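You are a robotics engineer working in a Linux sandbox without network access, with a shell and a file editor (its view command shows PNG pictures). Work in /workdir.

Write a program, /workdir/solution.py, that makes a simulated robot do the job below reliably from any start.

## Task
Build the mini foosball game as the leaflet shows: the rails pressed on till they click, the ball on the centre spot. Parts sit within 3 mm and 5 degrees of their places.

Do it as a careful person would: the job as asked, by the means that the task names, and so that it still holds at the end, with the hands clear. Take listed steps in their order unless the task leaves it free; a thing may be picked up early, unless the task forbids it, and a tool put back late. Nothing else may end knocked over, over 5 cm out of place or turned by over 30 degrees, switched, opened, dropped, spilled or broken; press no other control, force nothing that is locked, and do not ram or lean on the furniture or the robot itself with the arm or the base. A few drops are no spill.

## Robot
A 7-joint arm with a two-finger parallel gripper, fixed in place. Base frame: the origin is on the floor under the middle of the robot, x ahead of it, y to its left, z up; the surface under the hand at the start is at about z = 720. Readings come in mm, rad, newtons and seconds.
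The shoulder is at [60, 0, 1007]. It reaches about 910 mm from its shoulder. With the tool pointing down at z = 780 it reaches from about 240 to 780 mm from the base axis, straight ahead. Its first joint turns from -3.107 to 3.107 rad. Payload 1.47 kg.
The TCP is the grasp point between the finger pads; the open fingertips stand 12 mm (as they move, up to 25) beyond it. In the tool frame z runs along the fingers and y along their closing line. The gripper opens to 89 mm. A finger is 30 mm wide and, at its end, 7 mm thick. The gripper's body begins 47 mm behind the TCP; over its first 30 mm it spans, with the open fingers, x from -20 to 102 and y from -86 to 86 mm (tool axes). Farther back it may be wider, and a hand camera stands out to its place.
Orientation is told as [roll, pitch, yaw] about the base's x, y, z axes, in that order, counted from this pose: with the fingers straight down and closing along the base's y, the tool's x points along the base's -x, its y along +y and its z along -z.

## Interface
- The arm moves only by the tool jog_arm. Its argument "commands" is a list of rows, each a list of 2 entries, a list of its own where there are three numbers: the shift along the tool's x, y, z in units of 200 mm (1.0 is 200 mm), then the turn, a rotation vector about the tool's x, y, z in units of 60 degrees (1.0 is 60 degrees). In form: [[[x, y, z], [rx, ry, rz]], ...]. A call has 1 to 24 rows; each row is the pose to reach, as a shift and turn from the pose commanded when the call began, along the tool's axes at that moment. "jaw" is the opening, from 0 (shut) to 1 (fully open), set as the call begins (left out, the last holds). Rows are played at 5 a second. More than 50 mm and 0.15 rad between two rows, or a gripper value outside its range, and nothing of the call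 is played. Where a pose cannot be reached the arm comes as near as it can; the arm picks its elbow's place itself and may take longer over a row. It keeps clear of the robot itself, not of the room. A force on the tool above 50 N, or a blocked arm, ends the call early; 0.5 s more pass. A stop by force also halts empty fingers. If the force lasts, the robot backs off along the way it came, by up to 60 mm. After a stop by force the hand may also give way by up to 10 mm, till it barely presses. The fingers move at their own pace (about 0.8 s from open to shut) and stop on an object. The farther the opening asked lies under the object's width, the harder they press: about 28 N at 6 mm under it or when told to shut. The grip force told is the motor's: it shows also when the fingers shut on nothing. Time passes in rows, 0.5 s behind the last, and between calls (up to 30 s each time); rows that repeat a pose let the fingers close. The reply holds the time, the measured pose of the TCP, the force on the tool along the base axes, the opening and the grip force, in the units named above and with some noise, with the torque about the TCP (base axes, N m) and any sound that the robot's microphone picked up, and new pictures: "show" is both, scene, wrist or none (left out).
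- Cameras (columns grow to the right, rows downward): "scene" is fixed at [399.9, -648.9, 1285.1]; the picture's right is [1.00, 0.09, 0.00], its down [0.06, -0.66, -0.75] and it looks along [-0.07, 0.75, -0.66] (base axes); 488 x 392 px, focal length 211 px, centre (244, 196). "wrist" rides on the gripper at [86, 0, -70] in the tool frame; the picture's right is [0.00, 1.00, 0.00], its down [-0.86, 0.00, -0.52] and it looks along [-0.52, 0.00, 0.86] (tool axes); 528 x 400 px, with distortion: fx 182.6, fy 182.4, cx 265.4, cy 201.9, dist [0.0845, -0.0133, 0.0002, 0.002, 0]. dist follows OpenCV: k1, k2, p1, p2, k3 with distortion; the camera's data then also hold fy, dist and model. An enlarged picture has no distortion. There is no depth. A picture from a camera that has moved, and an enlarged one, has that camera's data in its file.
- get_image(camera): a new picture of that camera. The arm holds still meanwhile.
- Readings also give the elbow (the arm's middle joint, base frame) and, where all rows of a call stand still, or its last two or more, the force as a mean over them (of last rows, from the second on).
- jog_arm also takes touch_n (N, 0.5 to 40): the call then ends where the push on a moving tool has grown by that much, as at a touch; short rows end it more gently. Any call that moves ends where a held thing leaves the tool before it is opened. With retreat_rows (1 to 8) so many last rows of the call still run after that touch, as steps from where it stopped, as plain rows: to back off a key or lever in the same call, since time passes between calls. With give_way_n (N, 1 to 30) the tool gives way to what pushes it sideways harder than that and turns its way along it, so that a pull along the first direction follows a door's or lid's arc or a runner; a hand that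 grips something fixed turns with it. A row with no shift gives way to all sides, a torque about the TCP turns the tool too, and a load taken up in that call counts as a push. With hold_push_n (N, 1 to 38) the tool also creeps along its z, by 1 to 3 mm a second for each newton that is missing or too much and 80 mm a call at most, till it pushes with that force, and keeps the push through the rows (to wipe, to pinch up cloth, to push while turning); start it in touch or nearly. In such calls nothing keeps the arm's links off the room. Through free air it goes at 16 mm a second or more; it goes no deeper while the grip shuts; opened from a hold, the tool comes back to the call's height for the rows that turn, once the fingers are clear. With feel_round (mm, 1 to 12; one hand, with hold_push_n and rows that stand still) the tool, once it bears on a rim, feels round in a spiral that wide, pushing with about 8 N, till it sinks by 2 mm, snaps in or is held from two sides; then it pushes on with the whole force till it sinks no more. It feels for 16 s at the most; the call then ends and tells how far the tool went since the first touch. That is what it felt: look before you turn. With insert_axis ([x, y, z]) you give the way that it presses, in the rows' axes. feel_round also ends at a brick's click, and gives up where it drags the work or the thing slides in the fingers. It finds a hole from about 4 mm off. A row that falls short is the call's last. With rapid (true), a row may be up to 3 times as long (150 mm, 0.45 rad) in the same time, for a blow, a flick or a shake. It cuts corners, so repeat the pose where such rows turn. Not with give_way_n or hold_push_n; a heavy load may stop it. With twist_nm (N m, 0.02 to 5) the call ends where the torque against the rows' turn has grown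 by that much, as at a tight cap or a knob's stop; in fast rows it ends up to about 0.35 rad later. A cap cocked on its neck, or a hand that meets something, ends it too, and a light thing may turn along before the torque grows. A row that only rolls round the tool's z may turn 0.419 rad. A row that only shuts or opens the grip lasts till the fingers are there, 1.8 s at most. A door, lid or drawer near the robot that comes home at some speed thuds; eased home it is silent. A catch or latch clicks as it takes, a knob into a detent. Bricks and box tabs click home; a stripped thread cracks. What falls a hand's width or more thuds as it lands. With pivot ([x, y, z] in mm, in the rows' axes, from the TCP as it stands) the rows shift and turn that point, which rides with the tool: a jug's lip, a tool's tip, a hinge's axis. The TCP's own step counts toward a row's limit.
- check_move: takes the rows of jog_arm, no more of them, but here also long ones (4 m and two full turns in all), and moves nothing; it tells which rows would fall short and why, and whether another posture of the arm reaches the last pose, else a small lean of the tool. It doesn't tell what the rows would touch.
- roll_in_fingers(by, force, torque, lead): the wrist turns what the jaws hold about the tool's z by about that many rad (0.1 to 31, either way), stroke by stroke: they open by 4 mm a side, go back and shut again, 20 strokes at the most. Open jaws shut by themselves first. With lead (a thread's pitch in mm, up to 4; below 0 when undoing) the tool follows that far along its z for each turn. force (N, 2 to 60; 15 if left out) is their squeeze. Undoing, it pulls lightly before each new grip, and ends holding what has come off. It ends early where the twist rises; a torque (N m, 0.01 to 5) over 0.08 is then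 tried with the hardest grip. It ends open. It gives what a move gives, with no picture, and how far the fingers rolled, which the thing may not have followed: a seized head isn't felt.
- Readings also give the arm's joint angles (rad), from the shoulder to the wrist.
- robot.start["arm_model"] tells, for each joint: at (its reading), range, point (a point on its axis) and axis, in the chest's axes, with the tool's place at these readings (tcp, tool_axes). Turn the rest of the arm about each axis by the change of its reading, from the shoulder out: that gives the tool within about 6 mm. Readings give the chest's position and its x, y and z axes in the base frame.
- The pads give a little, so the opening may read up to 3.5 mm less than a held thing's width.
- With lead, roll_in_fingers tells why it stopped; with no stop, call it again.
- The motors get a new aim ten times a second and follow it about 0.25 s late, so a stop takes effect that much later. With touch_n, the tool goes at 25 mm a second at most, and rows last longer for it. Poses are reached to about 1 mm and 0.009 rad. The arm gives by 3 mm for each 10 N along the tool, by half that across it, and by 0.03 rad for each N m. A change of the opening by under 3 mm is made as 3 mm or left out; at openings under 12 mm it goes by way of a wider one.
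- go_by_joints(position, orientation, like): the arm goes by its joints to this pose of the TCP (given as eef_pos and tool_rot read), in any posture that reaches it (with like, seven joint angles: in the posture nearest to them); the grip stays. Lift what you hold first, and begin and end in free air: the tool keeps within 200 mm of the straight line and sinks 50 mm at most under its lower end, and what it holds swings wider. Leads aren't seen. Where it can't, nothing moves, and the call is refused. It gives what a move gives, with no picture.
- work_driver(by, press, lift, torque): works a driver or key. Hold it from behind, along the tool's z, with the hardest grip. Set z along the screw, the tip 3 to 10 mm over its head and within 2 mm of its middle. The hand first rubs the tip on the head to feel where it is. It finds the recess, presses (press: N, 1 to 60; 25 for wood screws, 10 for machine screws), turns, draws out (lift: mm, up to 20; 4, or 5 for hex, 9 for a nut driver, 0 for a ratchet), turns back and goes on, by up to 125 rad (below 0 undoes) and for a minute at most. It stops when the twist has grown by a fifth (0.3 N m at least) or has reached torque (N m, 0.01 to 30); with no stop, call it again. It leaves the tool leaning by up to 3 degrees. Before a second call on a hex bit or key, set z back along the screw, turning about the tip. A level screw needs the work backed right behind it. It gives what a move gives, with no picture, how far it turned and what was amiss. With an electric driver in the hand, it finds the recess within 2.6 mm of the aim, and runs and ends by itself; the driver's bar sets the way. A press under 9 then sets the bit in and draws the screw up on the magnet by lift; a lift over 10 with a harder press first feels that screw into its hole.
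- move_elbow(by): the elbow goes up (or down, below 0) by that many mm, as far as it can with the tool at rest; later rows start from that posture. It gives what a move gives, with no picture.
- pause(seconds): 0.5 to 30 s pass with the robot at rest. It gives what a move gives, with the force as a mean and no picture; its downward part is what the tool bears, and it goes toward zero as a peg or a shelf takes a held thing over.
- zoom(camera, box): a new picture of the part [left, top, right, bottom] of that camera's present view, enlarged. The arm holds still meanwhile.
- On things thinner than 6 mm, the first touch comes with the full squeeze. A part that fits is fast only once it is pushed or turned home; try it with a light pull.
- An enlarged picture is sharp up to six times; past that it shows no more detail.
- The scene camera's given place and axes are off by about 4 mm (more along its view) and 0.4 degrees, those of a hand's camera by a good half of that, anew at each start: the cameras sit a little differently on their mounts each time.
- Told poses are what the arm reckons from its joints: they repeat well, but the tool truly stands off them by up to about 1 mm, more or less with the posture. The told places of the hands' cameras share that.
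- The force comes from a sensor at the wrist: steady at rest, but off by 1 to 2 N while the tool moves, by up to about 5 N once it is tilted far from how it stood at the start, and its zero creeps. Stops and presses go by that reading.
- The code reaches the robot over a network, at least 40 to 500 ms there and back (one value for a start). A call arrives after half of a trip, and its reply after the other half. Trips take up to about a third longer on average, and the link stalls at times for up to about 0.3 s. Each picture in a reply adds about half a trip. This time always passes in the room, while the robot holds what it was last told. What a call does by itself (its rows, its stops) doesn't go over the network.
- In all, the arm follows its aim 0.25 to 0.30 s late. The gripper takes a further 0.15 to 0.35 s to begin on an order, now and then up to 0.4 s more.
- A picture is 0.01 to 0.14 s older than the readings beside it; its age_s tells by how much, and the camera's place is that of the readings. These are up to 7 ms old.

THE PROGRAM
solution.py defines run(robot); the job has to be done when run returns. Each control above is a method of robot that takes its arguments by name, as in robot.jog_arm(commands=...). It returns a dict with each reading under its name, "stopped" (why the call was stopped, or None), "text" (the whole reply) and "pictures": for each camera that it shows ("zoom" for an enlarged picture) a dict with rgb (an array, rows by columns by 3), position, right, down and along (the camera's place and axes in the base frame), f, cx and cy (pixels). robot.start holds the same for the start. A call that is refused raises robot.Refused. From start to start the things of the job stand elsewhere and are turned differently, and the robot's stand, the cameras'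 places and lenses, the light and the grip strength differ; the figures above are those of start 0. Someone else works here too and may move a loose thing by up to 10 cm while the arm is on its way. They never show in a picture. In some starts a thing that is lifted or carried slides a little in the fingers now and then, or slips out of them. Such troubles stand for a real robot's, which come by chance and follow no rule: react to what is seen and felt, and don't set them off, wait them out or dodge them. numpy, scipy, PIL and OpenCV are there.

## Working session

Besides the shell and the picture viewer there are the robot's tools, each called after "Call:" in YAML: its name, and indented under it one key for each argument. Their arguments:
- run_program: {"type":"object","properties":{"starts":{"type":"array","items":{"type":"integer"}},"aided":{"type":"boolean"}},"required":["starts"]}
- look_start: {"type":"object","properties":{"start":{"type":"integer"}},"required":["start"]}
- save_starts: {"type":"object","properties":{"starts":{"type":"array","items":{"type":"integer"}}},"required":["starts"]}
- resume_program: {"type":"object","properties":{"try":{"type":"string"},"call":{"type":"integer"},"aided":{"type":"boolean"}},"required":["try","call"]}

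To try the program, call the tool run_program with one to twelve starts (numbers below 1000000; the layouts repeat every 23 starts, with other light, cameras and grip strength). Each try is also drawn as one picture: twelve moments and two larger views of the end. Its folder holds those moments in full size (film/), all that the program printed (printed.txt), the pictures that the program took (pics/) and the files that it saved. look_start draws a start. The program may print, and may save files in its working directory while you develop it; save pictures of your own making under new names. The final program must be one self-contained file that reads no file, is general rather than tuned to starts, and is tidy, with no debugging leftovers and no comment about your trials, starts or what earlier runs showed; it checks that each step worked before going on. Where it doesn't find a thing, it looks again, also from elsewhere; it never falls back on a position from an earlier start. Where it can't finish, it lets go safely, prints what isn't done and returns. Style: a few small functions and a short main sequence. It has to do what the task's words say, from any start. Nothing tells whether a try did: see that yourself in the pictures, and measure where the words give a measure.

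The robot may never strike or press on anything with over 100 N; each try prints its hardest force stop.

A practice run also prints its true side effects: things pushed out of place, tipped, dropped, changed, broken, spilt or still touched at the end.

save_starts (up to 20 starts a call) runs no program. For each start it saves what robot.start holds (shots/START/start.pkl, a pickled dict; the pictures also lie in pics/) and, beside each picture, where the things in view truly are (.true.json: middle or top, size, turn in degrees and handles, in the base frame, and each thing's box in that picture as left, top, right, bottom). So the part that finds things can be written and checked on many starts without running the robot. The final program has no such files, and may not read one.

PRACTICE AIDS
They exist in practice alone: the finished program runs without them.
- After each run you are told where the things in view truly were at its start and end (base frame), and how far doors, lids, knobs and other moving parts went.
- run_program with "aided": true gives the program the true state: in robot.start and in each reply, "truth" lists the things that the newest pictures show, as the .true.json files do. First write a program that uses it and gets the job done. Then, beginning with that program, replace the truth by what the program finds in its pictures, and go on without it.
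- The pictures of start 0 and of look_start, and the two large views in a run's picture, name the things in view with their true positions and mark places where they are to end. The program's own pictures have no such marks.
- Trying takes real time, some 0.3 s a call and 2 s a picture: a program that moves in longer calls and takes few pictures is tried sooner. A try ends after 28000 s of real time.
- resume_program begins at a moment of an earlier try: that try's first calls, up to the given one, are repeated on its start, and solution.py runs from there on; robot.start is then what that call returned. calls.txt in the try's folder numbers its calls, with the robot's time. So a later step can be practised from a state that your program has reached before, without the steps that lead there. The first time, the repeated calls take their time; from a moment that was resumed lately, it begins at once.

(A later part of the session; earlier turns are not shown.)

Call:
run_program:
  starts: [312,313,314,315,316,317,318,319,320,321,322,323]

```text
start 312: the program ran to its end; ended at 1175 s after 617 calls; force stops 0; side effects: none; picture: runs/035_start312/film.png
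truly, at the start (base frame, mm): game board middle [407.0, 473.0, 732.0], turned -45.0 degrees; corner post middle [122.0, 402.0, 762.0], turned -15.0 degrees; corner post middle [335.0, 222.0, 762.0], turned -17.0 degrees; corner post middle [288.0, 245.0, 762.0], turned 42.0 degrees; corner post middle [408.0, 131.0, 762.0], turned -29.0 degrees; side wall middle [525.0, 288.0, 754.0], turned 45.0 degrees; red goal wall middle [372.0, 300.0, 750.0], turned -35.0 degrees; side wall middle [556.0, 257.0, 754.0], turned 45.0 degrees; blue goal wall middle [208.0, 416.0, 750.0], turned -41.0 degrees; red two-player rod middle [186.0, 644.0, 758.0], turned -43.0 degrees; blue three-player rod middle [175.0, 712.0, 758.0], turned 137.0 degrees; red three-player rod middle [106.0, 718.0, 758.0], turned -43.0 degrees; blue two-player rod middle [254.0, 639.0, 758.0], turned 137.0 degrees; small ball middle [-56.0, 642.0, 734.0], turned -43.0 degrees; long rail middle [589.0, 204.0, 728.0], turned 41.0 degrees; short rail middle [588.0, 84.0, 728.0], turned 45.0 degrees
truly, at the end (base frame, mm): game board middle [407.0, 473.0, 732.0], turned -45.0 degrees; corner post middle [242.0, 515.0, 770.0], turned -45.0 degrees; corner post middle [364.0, 639.0, 770.0], turned 45.0 degrees; corner post middle [450.0, 307.0, 770.0], turned 45.0 degrees; corner post middle [573.0, 431.0, 770.0], turned -45.0 degrees; side wall middle [469.0, 535.0, 774.0], turned 135.0 degrees; red goal wall middle [295.0, 583.0, 774.0], turned 45.0 degrees; side wall middle [346.0, 411.0, 774.0], turned 135.0 degrees; blue goal wall middle [519.0, 361.0, 774.0], turned -135.0 degrees; red two-player rod middle [318.0, 532.0, 776.0], turned -45.0 degrees; blue three-player rod middle [399.0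, 513.0, 776.0], turned 135.0 degrees; red three-player rod middle [417.0, 433.0, 776.0], turned -45.0 degrees; blue two-player rod middle [498.0, 415.0, 776.0], turned 135.0 degrees; small ball middle [407.0, 473.0, 753.0], turned -88.0 degrees; long rail middle [469.0, 535.0, 804.0], turned 135.0 degrees; short rail middle [511.0, 369.0, 804.0], turned 45.0 degrees

start 313: the program ran to its end; ended at 1428 s after 743 calls; force stops 0; side effects: none; picture: runs/035_start313/film.png
truly, at the start (base frame, mm): game board middle [363.0, 439.0, 732.0], turned -50.0 degrees; corner post middle [121.0, 360.0, 762.0], turned -36.0 degrees; corner post middle [201.0, 248.0, 762.0], turned -115.0 degrees; corner post middle [327.0, 178.0, 762.0], turned 124.0 degrees; corner post middle [265.0, 206.0, 762.0], turned -41.0 degrees; side wall middle [496.0, 266.0, 754.0], turned 42.0 degrees; red goal wall middle [321.0, 263.0, 750.0], turned -41.0 degrees; side wall middle [526.0, 233.0, 754.0], turned 42.0 degrees; blue goal wall middle [187.0, 382.0, 750.0], turned -37.0 degrees; red two-player rod middle [106.0, 570.0, 758.0], turned -45.0 degrees; blue three-player rod middle [99.0, 639.0, 758.0], turned 135.0 degrees; red three-player rod middle [30.0, 647.0, 758.0], turned -45.0 degrees; blue two-player rod middle [175.0, 563.0, 758.0], turned 135.0 degrees; small ball middle [-83.0, 620.0, 734.0], turned -48.0 degrees; long rail middle [523.0, 154.0, 728.0], turned 40.0 degrees; short rail middle [553.0, 38.0, 728.0], turned 54.0 degrees
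truly, at the end (base frame, mm): game board middle [364.0, 439.0, 732.0], turned -50.0 degrees; corner post middle [202.0, 495.0, 770.0], turned -50.0 degrees; corner post middle [525.0, 383.0, 770.0], turned -140.0 degrees; corner post middle [335.0, 608.0, 770.0], turned 130.0 degrees; corner post middle [392.0, 271.0, 770.0], turned -50.0 degrees; side wall middle [431.0, 495.0, 774.0], turned 130.0 degrees; red goal wall middle [261.0, 559.0, 774.0], turned 40.0 degrees; side wall middle [297.0, 383.0, 774.0], turned 130.0 degrees; blue goal wall middle [466.0, 319.0, 774.0], turned -140.0 degrees; red two-player rod middle [279.0, 505.0, 776.0], turned -50.0 degrees; blue three-player rod middle [358.0, 480.0, 776.0], turned 130.0 degrees; red three-player rod middle [371.0, 399.0, 776.0], turned -50.0 degrees; blue two-player rod middle [448.0, 373.0, 776.0], turned 130.0 degrees; small ball middle [364.0, 439.0, 753.0], turned -97.0 degrees; long rail middle [431.0, 495.0, 804.0], turned 130.0 degrees; short rail middle [459.0, 327.0, 804.0], turned 40.0 degrees

start 314: the program ran to its end; ended at 1472 s after 672 calls; force stops 0; side effects: none; picture: runs/035_start314/film.png
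truly, at the start (base frame, mm): game board middle [316.0, 536.0, 732.0], turned -48.0 degrees; corner post middle [-88.0, 573.0, 762.0], turned -128.0 degrees; corner post middle [170.0, 337.0, 762.0], turned 47.0 degrees; corner post middle [8.0, 530.0, 762.0], turned -62.0 degrees; corner post middle [318.0, 174.0, 762.0], turned -57.0 degrees; side wall middle [439.0, 339.0, 754.0], turned 42.0 degrees; red goal wall middle [268.0, 350.0, 750.0], turned -54.0 degrees; side wall middle [469.0, 306.0, 754.0], turned 42.0 degrees; blue goal wall middle [135.0, 476.0, 750.0], turned -36.0 degrees; red two-player rod middle [72.0, 671.0, 758.0], turned -45.0 degrees; blue three-player rod middle [65.0, 740.0, 758.0], turned 135.0 degrees; red three-player rod middle [-4.0, 748.0, 758.0], turned -45.0 degrees; blue two-player rod middle [141.0, 663.0, 758.0], turned 135.0 degrees; small ball middle [-123.0, 735.0, 734.0], turned -60.0 degrees; long rail middle [488.0, 246.0, 728.0], turned 43.0 degrees; short rail middle [544.0, 124.0, 728.0], turned 60.0 degrees
truly, at the end (base frame, mm): game board middle [316.0, 537.0, 732.0], turned -48.0 degrees; corner post middle [282.0, 704.0, 770.0], turned -138.0 degrees; corner post middle [153.0, 587.0, 770.0], turned 42.0 degrees; corner post middle [479.0, 486.0, 770.0], turned -138.0 degrees; corner post middle [350.0, 369.0, 770.0], turned -48.0 degrees; side wall middle [380.0, 596.0, 774.0], turned 132.0 degrees; red goal wall middle [210.0, 653.0, 774.0], turned 42.0 degrees; side wall middle [252.0, 478.0, 774.0], turned 132.0 degrees; blue goal wall middle [421.0, 419.0, 774.0], turned -138.0 degrees; red two-player rod middle [230.0, 600.0, 776.0], turned -48.0 degrees; blue three-player rod middle [308.0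, 577.0, 776.0], turned 133.0 degrees; red three-player rod middle [324.0, 496.0, 776.0], turned -48.0 degrees; blue two-player rod middle [402.0, 473.0, 776.0], turned 132.0 degrees; small ball middle [316.0, 537.0, 753.0], turned -48.0 degrees; long rail middle [380.0, 596.0, 804.0], turned -48.0 degrees; short rail middle [217.0, 645.0, 804.0], turned 42.0 degrees

start 315: the program ran to its end; ended at 1048 s after 579 calls; force stops 0; side effects: none; picture: runs/035_start315/film.png
truly, at the start (base frame, mm): game board middle [525.0, 207.0, 732.0], turned -88.0 degrees; corner post middle [358.0, 504.0, 762.0], turned -75.0 degrees; corner post middle [305.0, 267.0, 762.0], turned -113.0 degrees; corner post middle [300.0, 64.0, 762.0], turned 51.0 degrees; corner post middle [315.0, 130.0, 762.0], turned -44.0 degrees; side wall middle [467.0, -26.0, 754.0], turned -2.0 degrees; red goal wall middle [374.0, 99.0, 750.0], turned -91.0 degrees; side wall middle [465.0, -70.0, 754.0], turned -2.0 degrees; blue goal wall middle [378.0, 340.0, 750.0], turned -86.0 degrees; red two-player rod middle [548.0, 524.0, 758.0], turned -68.0 degrees; blue three-player rod middle [568.0, 590.0, 758.0], turned 112.0 degrees; red three-player rod middle [508.0, 624.0, 758.0], turned -68.0 degrees; blue two-player rod middle [608.0, 490.0, 758.0], turned 112.0 degrees; small ball middle [325.0, 592.0, 734.0], turned -64.0 degrees; long rail middle [419.0, -118.0, 728.0], turned -1.0 degrees; short rail middle [394.0, -223.0, 728.0], turned 0.0 degrees
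truly, at the end (base frame, mm): game board middle [525.0, 207.0, 732.0], turned -88.0 degrees; corner post middle [431.0, 351.0, 770.0], turned -87.0 degrees; corner post middle [618.0, 64.0, 770.0], turned -178.0 degrees; corner post middle [606.0, 358.0, 770.0], turned 92.0 degrees; corner post middle [445.0, 57.0, 770.0], turned -88.0 degrees; side wall middle [612.0, 211.0, 774.0], turned 92.0 degrees; red goal wall middle [517.0, 365.0, 774.0], turned 2.0 degrees; side wall middle [438.0, 203.0, 774.0], turned 93.0 degrees; blue goal wall middle [531.0, 50.0, 774.0], turned -178.0 degrees; red two-player rod middle [499.0, 311.0, 776.0], turned -88.0 degrees; blue three-player rod middle [546.0, 243.0, 776.0], turned 92.0 degrees; red three-player rod middle [506.0, 171.0, 776.0], turned -88.0 degrees; blue two-player rod middle [552.0, 103.0, 776.0], turned 92.0 degrees; small ball middle [525.0, 207.0, 753.0], turned -91.0 degrees; long rail middle [612.0, 211.0, 804.0], turned 92.0 degrees; short rail middle [531.0, 60.0, 804.0], turned 2.0 degrees

start 316: the program ran to its end; ended at 1350 s after 659 calls; force stops 0; side effects: none; picture: runs/035_start316/film.png
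truly, at the start (base frame, mm): game board middle [516.0, 46.0, 732.0], turned -88.0 degrees; corner post middle [346.0, 428.0, 762.0], turned 113.0 degrees; corner post middle [316.0, -60.0, 762.0], turned -170.0 degrees; corner post middle [287.0, 156.0, 762.0], turned -80.0 degrees; corner post middle [291.0, -126.0, 762.0], turned -35.0 degrees; side wall middle [473.0, -181.0, 754.0], turned 1.0 degrees; red goal wall middle [371.0, -53.0, 750.0], turned -89.0 degrees; side wall middle [474.0, -225.0, 754.0], turned 1.0 degrees; blue goal wall middle [357.0, 195.0, 750.0], turned -100.0 degrees; red two-player rod middle [511.0, 384.0, 758.0], turned -103.0 degrees; blue three-player rod middle [566.0, 427.0, 758.0], turned 77.0 degrees; red three-player rod middle [622.0, 505.0, 747.0], turned 81.0 degrees; blue two-player rod middle [541.0, 322.0, 758.0], turned 77.0 degrees; small ball middle [349.0, 499.0, 734.0], turned -87.0 degrees; long rail middle [430.0, -265.0, 728.0], turned 0.0 degrees; short rail middle [349.0, -377.0, 728.0], turned -180.0 degrees
truly, at the end (base frame, mm): game board middle [516.0, 46.0, 732.0], turned -88.0 degrees; corner post middle [609.0, -98.0, 770.0], turned 2.0 degrees; corner post middle [435.0, -104.0, 770.0], turned -178.0 degrees; corner post middle [424.0, 190.0, 770.0], turned -88.0 degrees; corner post middle [598.0, 197.0, 770.0], turned 2.0 degrees; side wall middle [603.0, 50.0, 774.0], turned 92.0 degrees; red goal wall middle [510.0, 204.0, 774.0], turned 2.0 degrees; side wall middle [430.0, 42.0, 774.0], turned 92.0 degrees; blue goal wall middle [522.0, -112.0, 774.0], turned -178.0 degrees; red two-player rod middle [492.0, 150.0, 776.0], turned -87.0 degrees; blue three-player rod middle [537.0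, 82.0, 776.0], turned 93.0 degrees; red three-player rod middle [496.0, 10.0, 776.0], turned -87.0 degrees; blue two-player rod middle [543.0, -58.0, 776.0], turned 93.0 degrees; small ball middle [516.0, 46.0, 753.0], turned -144.0 degrees; long rail middle [603.0, 50.0, 804.0], turned 92.0 degrees; short rail middle [510.0, 193.0, 804.0], turned -178.0 degrees

start 317: the program ran to its end; ended at 1355 s after 702 calls; force stops 0; side effects: none; picture: runs/035_start317/film.png
truly, at the start (base frame, mm): game board middle [512.0, 4.0, 732.0], turned -87.0 degrees; corner post middle [306.0, 177.0, 762.0], turned 77.0 degrees; corner post middle [300.0, -244.0, 762.0], turned -82.0 degrees; corner post middle [292.0, -165.0, 762.0], turned -158.0 degrees; corner post middle [330.0, 257.0, 762.0], turned -171.0 degrees; side wall middle [484.0, -228.0, 754.0], turned -1.0 degrees; red goal wall middle [352.0, -88.0, 750.0], turned -85.0 degrees; side wall middle [484.0, -272.0, 754.0], turned -1.0 degrees; blue goal wall middle [361.0, 117.0, 750.0], turned -91.0 degrees; red two-player rod middle [490.0, 326.0, 758.0], turned -94.0 degrees; blue three-player rod middle [537.0, 377.0, 758.0], turned 86.0 degrees; red three-player rod middle [498.0, 434.0, 758.0], turned -94.0 degrees; blue two-player rod middle [529.0, 269.0, 758.0], turned 86.0 degrees; small ball middle [301.0, 377.0, 734.0], turned -90.0 degrees; long rail middle [472.0, -321.0, 728.0], turned -1.0 degrees; short rail middle [409.0, -434.0, 728.0], turned 176.0 degrees
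truly, at the end (base frame, mm): game board middle [512.0, 4.0, 732.0], turned -87.0 degrees; corner post middle [432.0, -147.0, 770.0], turned 2.0 degrees; corner post middle [606.0, -139.0, 770.0], turned -87.0 degrees; corner post middle [419.0, 147.0, 770.0], turned -87.0 degrees; corner post middle [593.0, 155.0, 770.0], turned -177.0 degrees; side wall middle [600.0, 8.0, 774.0], turned 93.0 degrees; red goal wall middle [505.0, 161.0, 774.0], turned 3.0 degrees; side wall middle [425.0, 0.0, 774.0], turned 93.0 degrees; blue goal wall middle [519.0, -153.0, 774.0], turned -178.0 degrees; red two-player rod middle [486.0, 108.0, 776.0], turned -88.0 degrees; blue three-player rod middle [533.0, 40.0, 776.0], turned 93.0 degrees; red three-player rod middle [493.0, -32.0, 776.0], turned -87.0 degrees; blue two-player rod middle [539.0, -100.0, 776.0], turned 92.0 degrees; small ball middle [512.0, 4.0, 753.0], turned -148.0 degrees; long rail middle [600.0, 8.0, 804.0], turned 93.0 degrees; short rail middle [505.0, 151.0, 804.0], turned -177.0 degrees

start 318: the program ran to its end; ended at 1080 s after 574 calls; force stops 0; side effects: none; picture: runs/035_start318/film.png
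truly, at the start (base frame, mm): game board middle [365.0, 447.0, 732.0], turned -51.0 degrees; corner post middle [149.0, 354.0, 762.0], turned -73.0 degrees; corner post middle [72.0, 477.0, 762.0], turned -85.0 degrees; corner post middle [266.0, 216.0, 762.0], turned 84.0 degrees; corner post middle [315.0, 155.0, 762.0], turned 177.0 degrees; side wall middle [493.0, 251.0, 754.0], turned 47.0 degrees; red goal wall middle [292.0, 260.0, 750.0], turned -43.0 degrees; side wall middle [525.0, 221.0, 754.0], turned 47.0 degrees; blue goal wall middle [180.0, 403.0, 750.0], turned -51.0 degrees; red two-player rod middle [126.0, 639.0, 758.0], turned -59.0 degrees; blue three-player rod middle [135.0, 707.0, 758.0], turned 121.0 degrees; red three-player rod middle [70.0, 731.0, 758.0], turned -59.0 degrees; blue two-player rod middle [191.0, 615.0, 758.0], turned 121.0 degrees; small ball middle [-80.0, 612.0, 734.0], turned -65.0 degrees; long rail middle [524.0, 162.0, 728.0], turned 45.0 degrees; short rail middle [611.0, 83.0, 728.0], turned -129.0 degrees
truly, at the end (base frame, mm): game board middle [365.0, 447.0, 732.0], turned -51.0 degrees; corner post middle [525.0, 386.0, 770.0], turned -141.0 degrees; corner post middle [389.0, 277.0, 770.0], turned -141.0 degrees; corner post middle [341.0, 616.0, 770.0], turned 129.0 degrees; corner post middle [205.0, 507.0, 770.0], turned -141.0 degrees; side wall middle [433.0, 501.0, 774.0], turned 129.0 degrees; red goal wall middle [266.0, 569.0, 774.0], turned 39.0 degrees; side wall middle [297.0, 392.0, 774.0], turned 129.0 degrees; blue goal wall middle [463.0, 323.0, 774.0], turned -141.0 degrees; red two-player rod middle [283.0, 515.0, 776.0], turned -51.0 degrees; blue three-player rod middle [360.0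, 488.0, 776.0], turned 129.0 degrees; red three-player rod middle [370.0, 405.0, 776.0], turned -51.0 degrees; blue two-player rod middle [448.0, 378.0, 776.0], turned 129.0 degrees; small ball middle [365.0, 447.0, 753.0], turned -116.0 degrees; long rail middle [433.0, 501.0, 804.0], turned -51.0 degrees; short rail middle [272.0, 561.0, 804.0], turned -141.0 degrees

start 319: the program ran to its end; ended at 1253 s after 628 calls; force stops 0; side effects: none; picture: runs/035_start319/film.png
truly, at the start (base frame, mm): game board middle [420.0, 422.0, 732.0], turned -44.0 degrees; corner post middle [70.0, 424.0, 762.0], turned 97.0 degrees; corner post middle [338.0, 158.0, 762.0], turned -59.0 degrees; corner post middle [180.0, 292.0, 762.0], turned 73.0 degrees; corner post middle [458.0, 65.0, 762.0], turned -93.0 degrees; side wall middle [550.0, 235.0, 754.0], turned 45.0 degrees; red goal wall middle [350.0, 236.0, 750.0], turned -36.0 degrees; side wall middle [581.0, 204.0, 754.0], turned 45.0 degrees; blue goal wall middle [199.0, 384.0, 750.0], turned 119.0 degrees; red two-player rod middle [181.0, 634.0, 758.0], turned -61.0 degrees; blue three-player rod middle [193.0, 702.0, 758.0], turned 119.0 degrees; red three-player rod middle [171.0, 775.0, 751.0], turned 126.0 degrees; blue two-player rod middle [245.0, 607.0, 758.0], turned 119.0 degrees; long rail middle [624.0, 176.0, 728.0], turned 50.0 degrees; short rail middle [554.0, -42.0, 728.0], turned 160.0 degrees; long rail middle [692.0, 146.0, 728.0], turned 42.0 degrees
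truly, at the end (base frame, mm): game board middle [420.0, 422.0, 732.0], turned -44.0 degrees; corner post middle [464.0, 257.0, 770.0], turned 46.0 degrees; corner post middle [375.0, 587.0, 770.0], turned -44.0 degrees; corner post middle [586.0, 382.0, 770.0], turned 46.0 degrees; corner post middle [254.0, 462.0, 770.0], turned -44.0 degrees; side wall middle [481.0, 485.0, 774.0], turned 136.0 degrees; red goal wall middle [307.0, 531.0, 774.0], turned 46.0 degrees; side wall middle [359.0, 360.0, 774.0], turned 136.0 degrees; blue goal wall middle [532.0, 312.0, 774.0], turned -134.0 degrees; red two-player rod middle [330.0, 480.0, 776.0], turned -44.0 degrees; blue three-player rod middle [410.0, 462.0, 776.0], turned 136.0 degrees; red three-player rod middle [430.0, 383.0, 776.0], turned -44.0 degrees; blue two-player rod middle [510.0, 364.0, 776.0], turned 136.0 degrees; small ball middle [420.0, 422.0, 753.0], turned -93.0 degrees; long rail middle [481.0, 485.0, 804.0], turned 136.0 degrees; short rail middle [314.0, 524.0, 804.0], turned -134.0 degrees

start 320: the program ran to its end; ended at 2402 s after 943 calls; force stops 0; side effects: none; picture: runs/035_start320/film.png
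truly, at the start (base frame, mm): game board middle [395.0, 480.0, 732.0], turned -50.0 degrees; corner post middle [133.0, 451.0, 762.0], turned -60.0 degrees; corner post middle [248.0, 322.0, 762.0], turned -166.0 degrees; corner post middle [345.0, 242.0, 762.0], turned -130.0 degrees; corner post middle [424.0, 130.0, 762.0], turned 102.0 degrees; side wall middle [528.0, 297.0, 754.0], turned 45.0 degrees; red goal wall middle [353.0, 300.0, 750.0], turned -44.0 degrees; side wall middle [559.0, 266.0, 754.0], turned 45.0 degrees; blue goal wall middle [218.0, 437.0, 750.0], turned -45.0 degrees; red two-player rod middle [170.0, 668.0, 758.0], turned -52.0 degrees; blue three-player rod middle [171.0, 737.0, 758.0], turned 128.0 degrees; red three-player rod middle [142.0, 828.0, 747.0], turned -40.0 degrees; blue two-player rod middle [238.0, 652.0, 758.0], turned 128.0 degrees; long rail middle [579.0, 229.0, 728.0], turned -134.0 degrees; short rail middle [618.0, 84.0, 728.0], turned 37.0 degrees; long rail middle [595.0, 155.0, 728.0], turned 45.0 degrees
truly, at the end (base frame, mm): game board middle [395.0, 480.0, 732.0], turned -50.0 degrees; corner post middle [367.0, 649.0, 770.0], turned -50.0 degrees; corner post middle [234.0, 537.0, 770.0], turned -140.0 degrees; corner post middle [556.0, 424.0, 770.0], turned -50.0 degrees; corner post middle [423.0, 312.0, 770.0], turned 130.0 degrees; side wall middle [329.0, 424.0, 774.0], turned 130.0 degrees; red goal wall middle [294.0, 601.0, 774.0], turned 40.0 degrees; side wall middle [462.0, 536.0, 774.0], turned 130.0 degrees; blue goal wall middle [496.0, 359.0, 774.0], turned -140.0 degrees; red two-player rod middle [310.0, 546.0, 776.0], turned -50.0 degrees; blue three-player rod middle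 [389.0, 521.0, 776.0], turned 130.0 degrees; red three-player rod middle [402.0, 440.0, 776.0], turned -50.0 degrees; blue two-player rod middle [481.0, 414.0, 776.0], turned 130.0 degrees; small ball middle [395.0, 480.0, 753.0], turned -61.0 degrees; long rail middle [462.0, 536.0, 804.0], turned -50.0 degrees; short rail middle [301.0, 593.0, 804.0], turned 40.0 degrees

start 321: the program ran to its end; ended at 1446 s after 647 calls; force stops 0; side effects: none; picture: runs/035_start321/film.png
truly, at the start (base frame, mm): game board middle [356.0, 434.0, 732.0], turned -48.0 degrees; corner post middle [122.0, 501.0, 762.0], turned -38.0 degrees; corner post middle [170.0, 330.0, 762.0], turned 5.0 degrees; corner post middle [364.0, 92.0, 762.0], turned -126.0 degrees; corner post middle [58.0, 516.0, 762.0], turned -25.0 degrees; side wall middle [507.0, 256.0, 754.0], turned 40.0 degrees; red goal wall middle [299.0, 253.0, 750.0], turned -51.0 degrees; side wall middle [536.0, 223.0, 754.0], turned 40.0 degrees; blue goal wall middle [183.0, 402.0, 750.0], turned -45.0 degrees; red two-player rod middle [176.0, 688.0, 758.0], turned -39.0 degrees; blue three-player rod middle [161.0, 755.0, 758.0], turned 141.0 degrees; red three-player rod middle [92.0, 755.0, 758.0], turned -39.0 degrees; blue two-player rod middle [245.0, 687.0, 758.0], turned 141.0 degrees; small ball middle [-90.0, 611.0, 734.0], turned -68.0 degrees; long rail middle [522.0, 136.0, 728.0], turned 46.0 degrees; short rail middle [549.0, 38.0, 728.0], turned 47.0 degrees
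truly, at the end (base frame, mm): game board middle [356.0, 434.0, 732.0], turned -48.0 degrees; corner post middle [193.0, 485.0, 770.0], turned -138.0 degrees; corner post middle [390.0, 267.0, 770.0], turned -48.0 degrees; corner post middle [520.0, 383.0, 770.0], turned -138.0 degrees; corner post middle [323.0, 602.0, 770.0], turned -48.0 degrees; side wall middle [421.0, 493.0, 774.0], turned 132.0 degrees; red goal wall middle [250.0, 551.0, 774.0], turned 42.0 degrees; side wall middle [292.0, 375.0, 774.0], turned 132.0 degrees; blue goal wall middle [462.0, 316.0, 774.0], turned -138.0 degrees; red two-player rod middle [270.0, 497.0, 776.0], turned -48.0 degrees; blue three-player rod middle [349.0, 475.0, 776.0], turned 132.0 degrees; red three-player rod middle [364.0, 394.0, 776.0], turned -48.0 degrees; blue two-player rod middle [443.0, 371.0, 776.0], turned 132.0 degrees; small ball middle [356.0, 434.0, 753.0], turned -117.0 degrees; long rail middle [421.0, 493.0, 804.0], turned 132.0 degrees; short rail middle [257.0, 543.0, 804.0], turned 42.0 degrees

start 322: the program ran to its end; ended at 1519 s after 660 calls; force stops 0; side effects: none; picture: runs/035_start322/film.png
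truly, at the start (base frame, mm): game board middle [551.0, 156.0, 732.0], turned -83.0 degrees; corner post middle [366.0, 381.0, 762.0], turned -63.0 degrees; corner post middle [300.0, 31.0, 762.0], turned -37.0 degrees; corner post middle [394.0, 175.0, 762.0], turned 71.0 degrees; corner post middle [300.0, -44.0, 762.0], turned -98.0 degrees; side wall middle [485.0, -69.0, 754.0], turned 1.0 degrees; red goal wall middle [370.0, 50.0, 750.0], turned -90.0 degrees; side wall middle [485.0, -113.0, 754.0], turned 1.0 degrees; blue goal wall middle [323.0, 257.0, 750.0], turned -86.0 degrees; red two-player rod middle [522.0, 452.0, 758.0], turned -86.0 degrees; blue three-player rod middle [561.0, 509.0, 758.0], turned 94.0 degrees; red three-player rod middle [514.0, 560.0, 758.0], turned -86.0 degrees; blue two-player rod middle [568.0, 401.0, 758.0], turned 94.0 degrees; small ball middle [318.0, 573.0, 734.0], turned -109.0 degrees; long rail middle [426.0, -172.0, 728.0], turned 4.0 degrees; short rail middle [400.0, -250.0, 728.0], turned 3.0 degrees
truly, at the end (base frame, mm): game board middle [550.0, 156.0, 732.0], turned -83.0 degrees; corner post middle [445.0, 291.0, 770.0], turned -83.0 degrees; corner post middle [618.0, 313.0, 770.0], turned 8.0 degrees; corner post middle [656.0, 21.0, 770.0], turned 7.0 degrees; corner post middle [483.0, -1.0, 770.0], turned -83.0 degrees; side wall middle [637.0, 166.0, 774.0], turned 97.0 degrees; red goal wall middle [530.0, 312.0, 774.0], turned 7.0 degrees; side wall middle [464.0, 145.0, 774.0], turned 97.0 degrees; blue goal wall middle [571.0, 0.0, 774.0], turned -173.0 degrees; red two-player rod middle [516.0, 257.0, 776.0], turned -83.0 degrees; blue three-player rod middle [568.0, 193.0, 776.0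], turned 97.0 degrees; red three-player rod middle [534.0, 119.0, 776.0], turned -83.0 degrees; blue two-player rod middle [585.0, 54.0, 776.0], turned 97.0 degrees; small ball middle [550.0, 156.0, 753.0], turned -162.0 degrees; long rail middle [464.0, 145.0, 804.0], turned 97.0 degrees; short rail middle [569.0, 10.0, 804.0], turned 7.0 degrees

start 323: the program ran to its end; ended at 1073 s after 623 calls; force stops 0; side effects: none; picture: runs/035_start323/film.png
truly, at the start (base frame, mm): game board middle [470.0, 533.0, 732.0], turned -41.0 degrees; corner post middle [311.0, 403.0, 762.0], turned -16.0 degrees; corner post middle [410.0, 193.0, 762.0], turned 78.0 degrees; corner post middle [177.0, 497.0, 762.0], turned -176.0 degrees; corner post middle [352.0, 308.0, 762.0], turned 43.0 degrees; side wall middle [562.0, 295.0, 754.0], turned 45.0 degrees; red goal wall middle [435.0, 334.0, 750.0], turned -54.0 degrees; side wall middle [593.0, 264.0, 754.0], turned 45.0 degrees; blue goal wall middle [289.0, 504.0, 750.0], turned -43.0 degrees; red two-player rod middle [203.0, 664.0, 758.0], turned -44.0 degrees; blue three-player rod middle [195.0, 732.0, 758.0], turned 136.0 degrees; red three-player rod middle [126.0, 739.0, 758.0], turned -44.0 degrees; blue two-player rod middle [272.0, 657.0, 758.0], turned 136.0 degrees; small ball middle [-28.0, 704.0, 734.0], turned -25.0 degrees; long rail middle [742.0, 302.0, 728.0], turned 39.0 degrees; short rail middle [596.0, 135.0, 728.0], turned 28.0 degrees
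truly, at the end (base frame, mm): game board middle [437.0, 489.0, 732.0], turned -41.0 degrees; corner post middle [383.0, 651.0, 770.0], turned 49.0 degrees; corner post middle [605.0, 458.0, 770.0], turned -131.0 degrees; corner post middle [490.0, 326.0, 770.0], turned 139.0 degrees; corner post middle [268.0, 520.0, 770.0], turned 49.0 degrees; side wall middle [495.0, 554.0, 774.0], turned 139.0 degrees; red goal wall middle [318.0, 592.0, 774.0], turned 49.0 degrees; side wall middle [379.0, 424.0, 774.0], turned 139.0 degrees; blue goal wall middle [555.0, 385.0, 774.0], turned -131.0 degrees; red two-player rod middle [343.0, 541.0, 776.0], turned -42.0 degrees; blue three-player rod middle [425.0, 528.0, 776.0], turned 139.0 degrees; red three-player rod middle [450.0, 451.0, 776.0], turned -42.0 degrees; blue two-player rod middle [530.0, 436.0, 776.0], turned 138.0 degrees; small ball middle [437.0, 489.0, 753.0], turned -35.0 degrees; long rail middle [495.0, 554.0, 804.0], turned 139.0 degrees; short rail middle [326.0, 586.0, 804.0], turned 49.0 degrees
```

```bash
cd /workdir && md5sum solution.py; ls runs/035_start320 | head; ls runs/035_start320/film | head -30; head -5 runs/035_start320/calls.txt; cat runs/035_start*/printed.txt | head; grep -l -i 'snap\|thud' -r runs/035_start320 --include=*.txt --include=*.json | head -3
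```

```text
0d496367795a75c3a9cbc75fa4d82249  solution.py
calls.txt
film
film.png
pics
printed.txt
solution.py
00_0s.png
01_51s.png
02_137s.png
03_199s.png
04_324s.png
05_521s.png
06_826s.png
07_1106s.png
08_1377s.png
09_1625s.png
10_2008s.png
11_2402s.png
1 0.9 s jog_arm
2 1.9 s go_by_joints
3 2.3 s get_image
4 9.2 s jog_arm
5 11.3 s jog_arm
```

```bash
cd /workdir; md5sum solution.py; wc -l solution.py; ls runs | tail -15; ls runs/035_start320; ls runs/035_start320/pics | wc -l; cat runs/035_start320/printed.txt | head
```

```text
0d496367795a75c3a9cbc75fa4d82249  solution.py
1486 solution.py
034_start164
034_start167
034_start169
035_start312
035_start313
035_start314
035_start315
035_start316
035_start317
035_start318
035_start319
035_start320
035_start321
035_start322
035_start323
calls.txt
film
film.png
pics
printed.txt
solution.py
624
```

View /workdir/runs/035_start320/film.png

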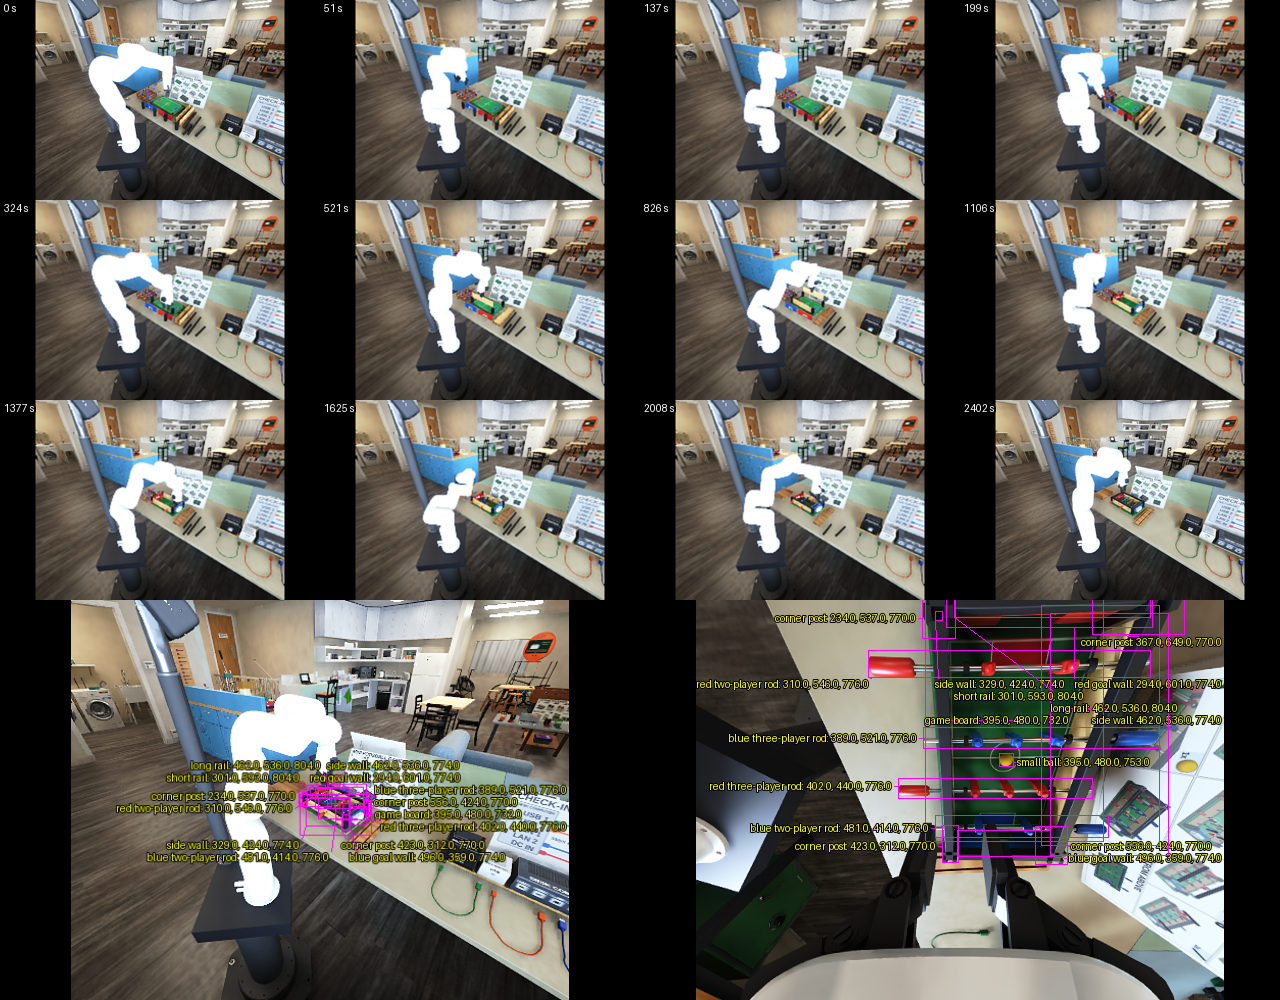

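```bash
cd /workdir; head -30 runs/035_start320/calls.txt; cat tmp/pic.py; ls runs/035_start320/pics | head -5; ls runs/035_start320/pics | tail -3
```

```text
1 0.9 s jog_arm
2 1.9 s go_by_joints
3 2.3 s get_image
4 9.2 s jog_arm
5 11.3 s jog_arm
6 11.6 s zoom
7 16.8 s jog_arm
8 17.1 s zoom
9 22.8 s jog_arm
10 23.1 s zoom
11 28.5 s jog_arm
12 28.9 s zoom
13 34.9 s jog_arm
14 38.5 s jog_arm
15 38.9 s zoom
16 44.9 s jog_arm
17 45.3 s zoom
18 51.5 s jog_arm
19 54.5 s jog_arm
20 54.9 s zoom
21 57.9 s jog_arm
22 58.2 s zoom
23 61.2 s jog_arm
24 61.7 s zoom
25 64.9 s jog_arm
26 65.2 s zoom
27 68.4 s jog_arm
28 68.8 s zoom
29 72.0 s jog_arm
30 72.3 s zoom
# pic.py run:call[,call] ... -> sheet of the program's pictures at (or just before) these calls
import sys,glob,cv2,numpy as np
ims=[]; scale=float(sys.argv[1])
for a in sys.argv[2:]:
    run,calls=a.split(':'); R=glob.glob(f'/workdir/runs/{run}')[0]
    zooms=[int(l.split()[0]) for l in open(R+'/calls.txt') if l.split()[-1:]==['zoom']]; files=sorted(glob.glob(R+'/pics/*_zoom.png'),key=lambda f:int(f.split('/')[-1].split('_')[0]))
    for n in calls.split(','):
        k=max(i for i,z in enumerate(zooms) if z<=int(n)); im=cv2.resize(cv2.imread(files[k]),None,fx=scale,fy=scale,interpolation=cv2.INTER_AREA)
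        cv2.putText(im,f'{run[-3:]}:{zooms[k]}',(3,14),0,.5,(255,0,255),2); ims.append(im)
c=max(1,int(1620//max(i.shape[1] for i in ims))); h=max(i.shape[0] for i in ims); w=max(i.shape[1] for i in ims)
ims=[np.pad(i,((0,h-i.shape[0]),(0,w-i.shape[1]),(0,0))) for i in ims]; c=min(c,len(ims)); ims+=[ims[0]*0]*(-len(ims)%c)
cv2.imwrite('/workdir/tmp/o.png',np.vstack([np.hstack(ims[i:i+c]) for i in range(0,len(ims),c)]))
000_scene.json
000_scene.png
000_wrist.json
000_wrist.png
003_scene.json
992_zoom.png
993_zoom.json
993_zoom.png
```

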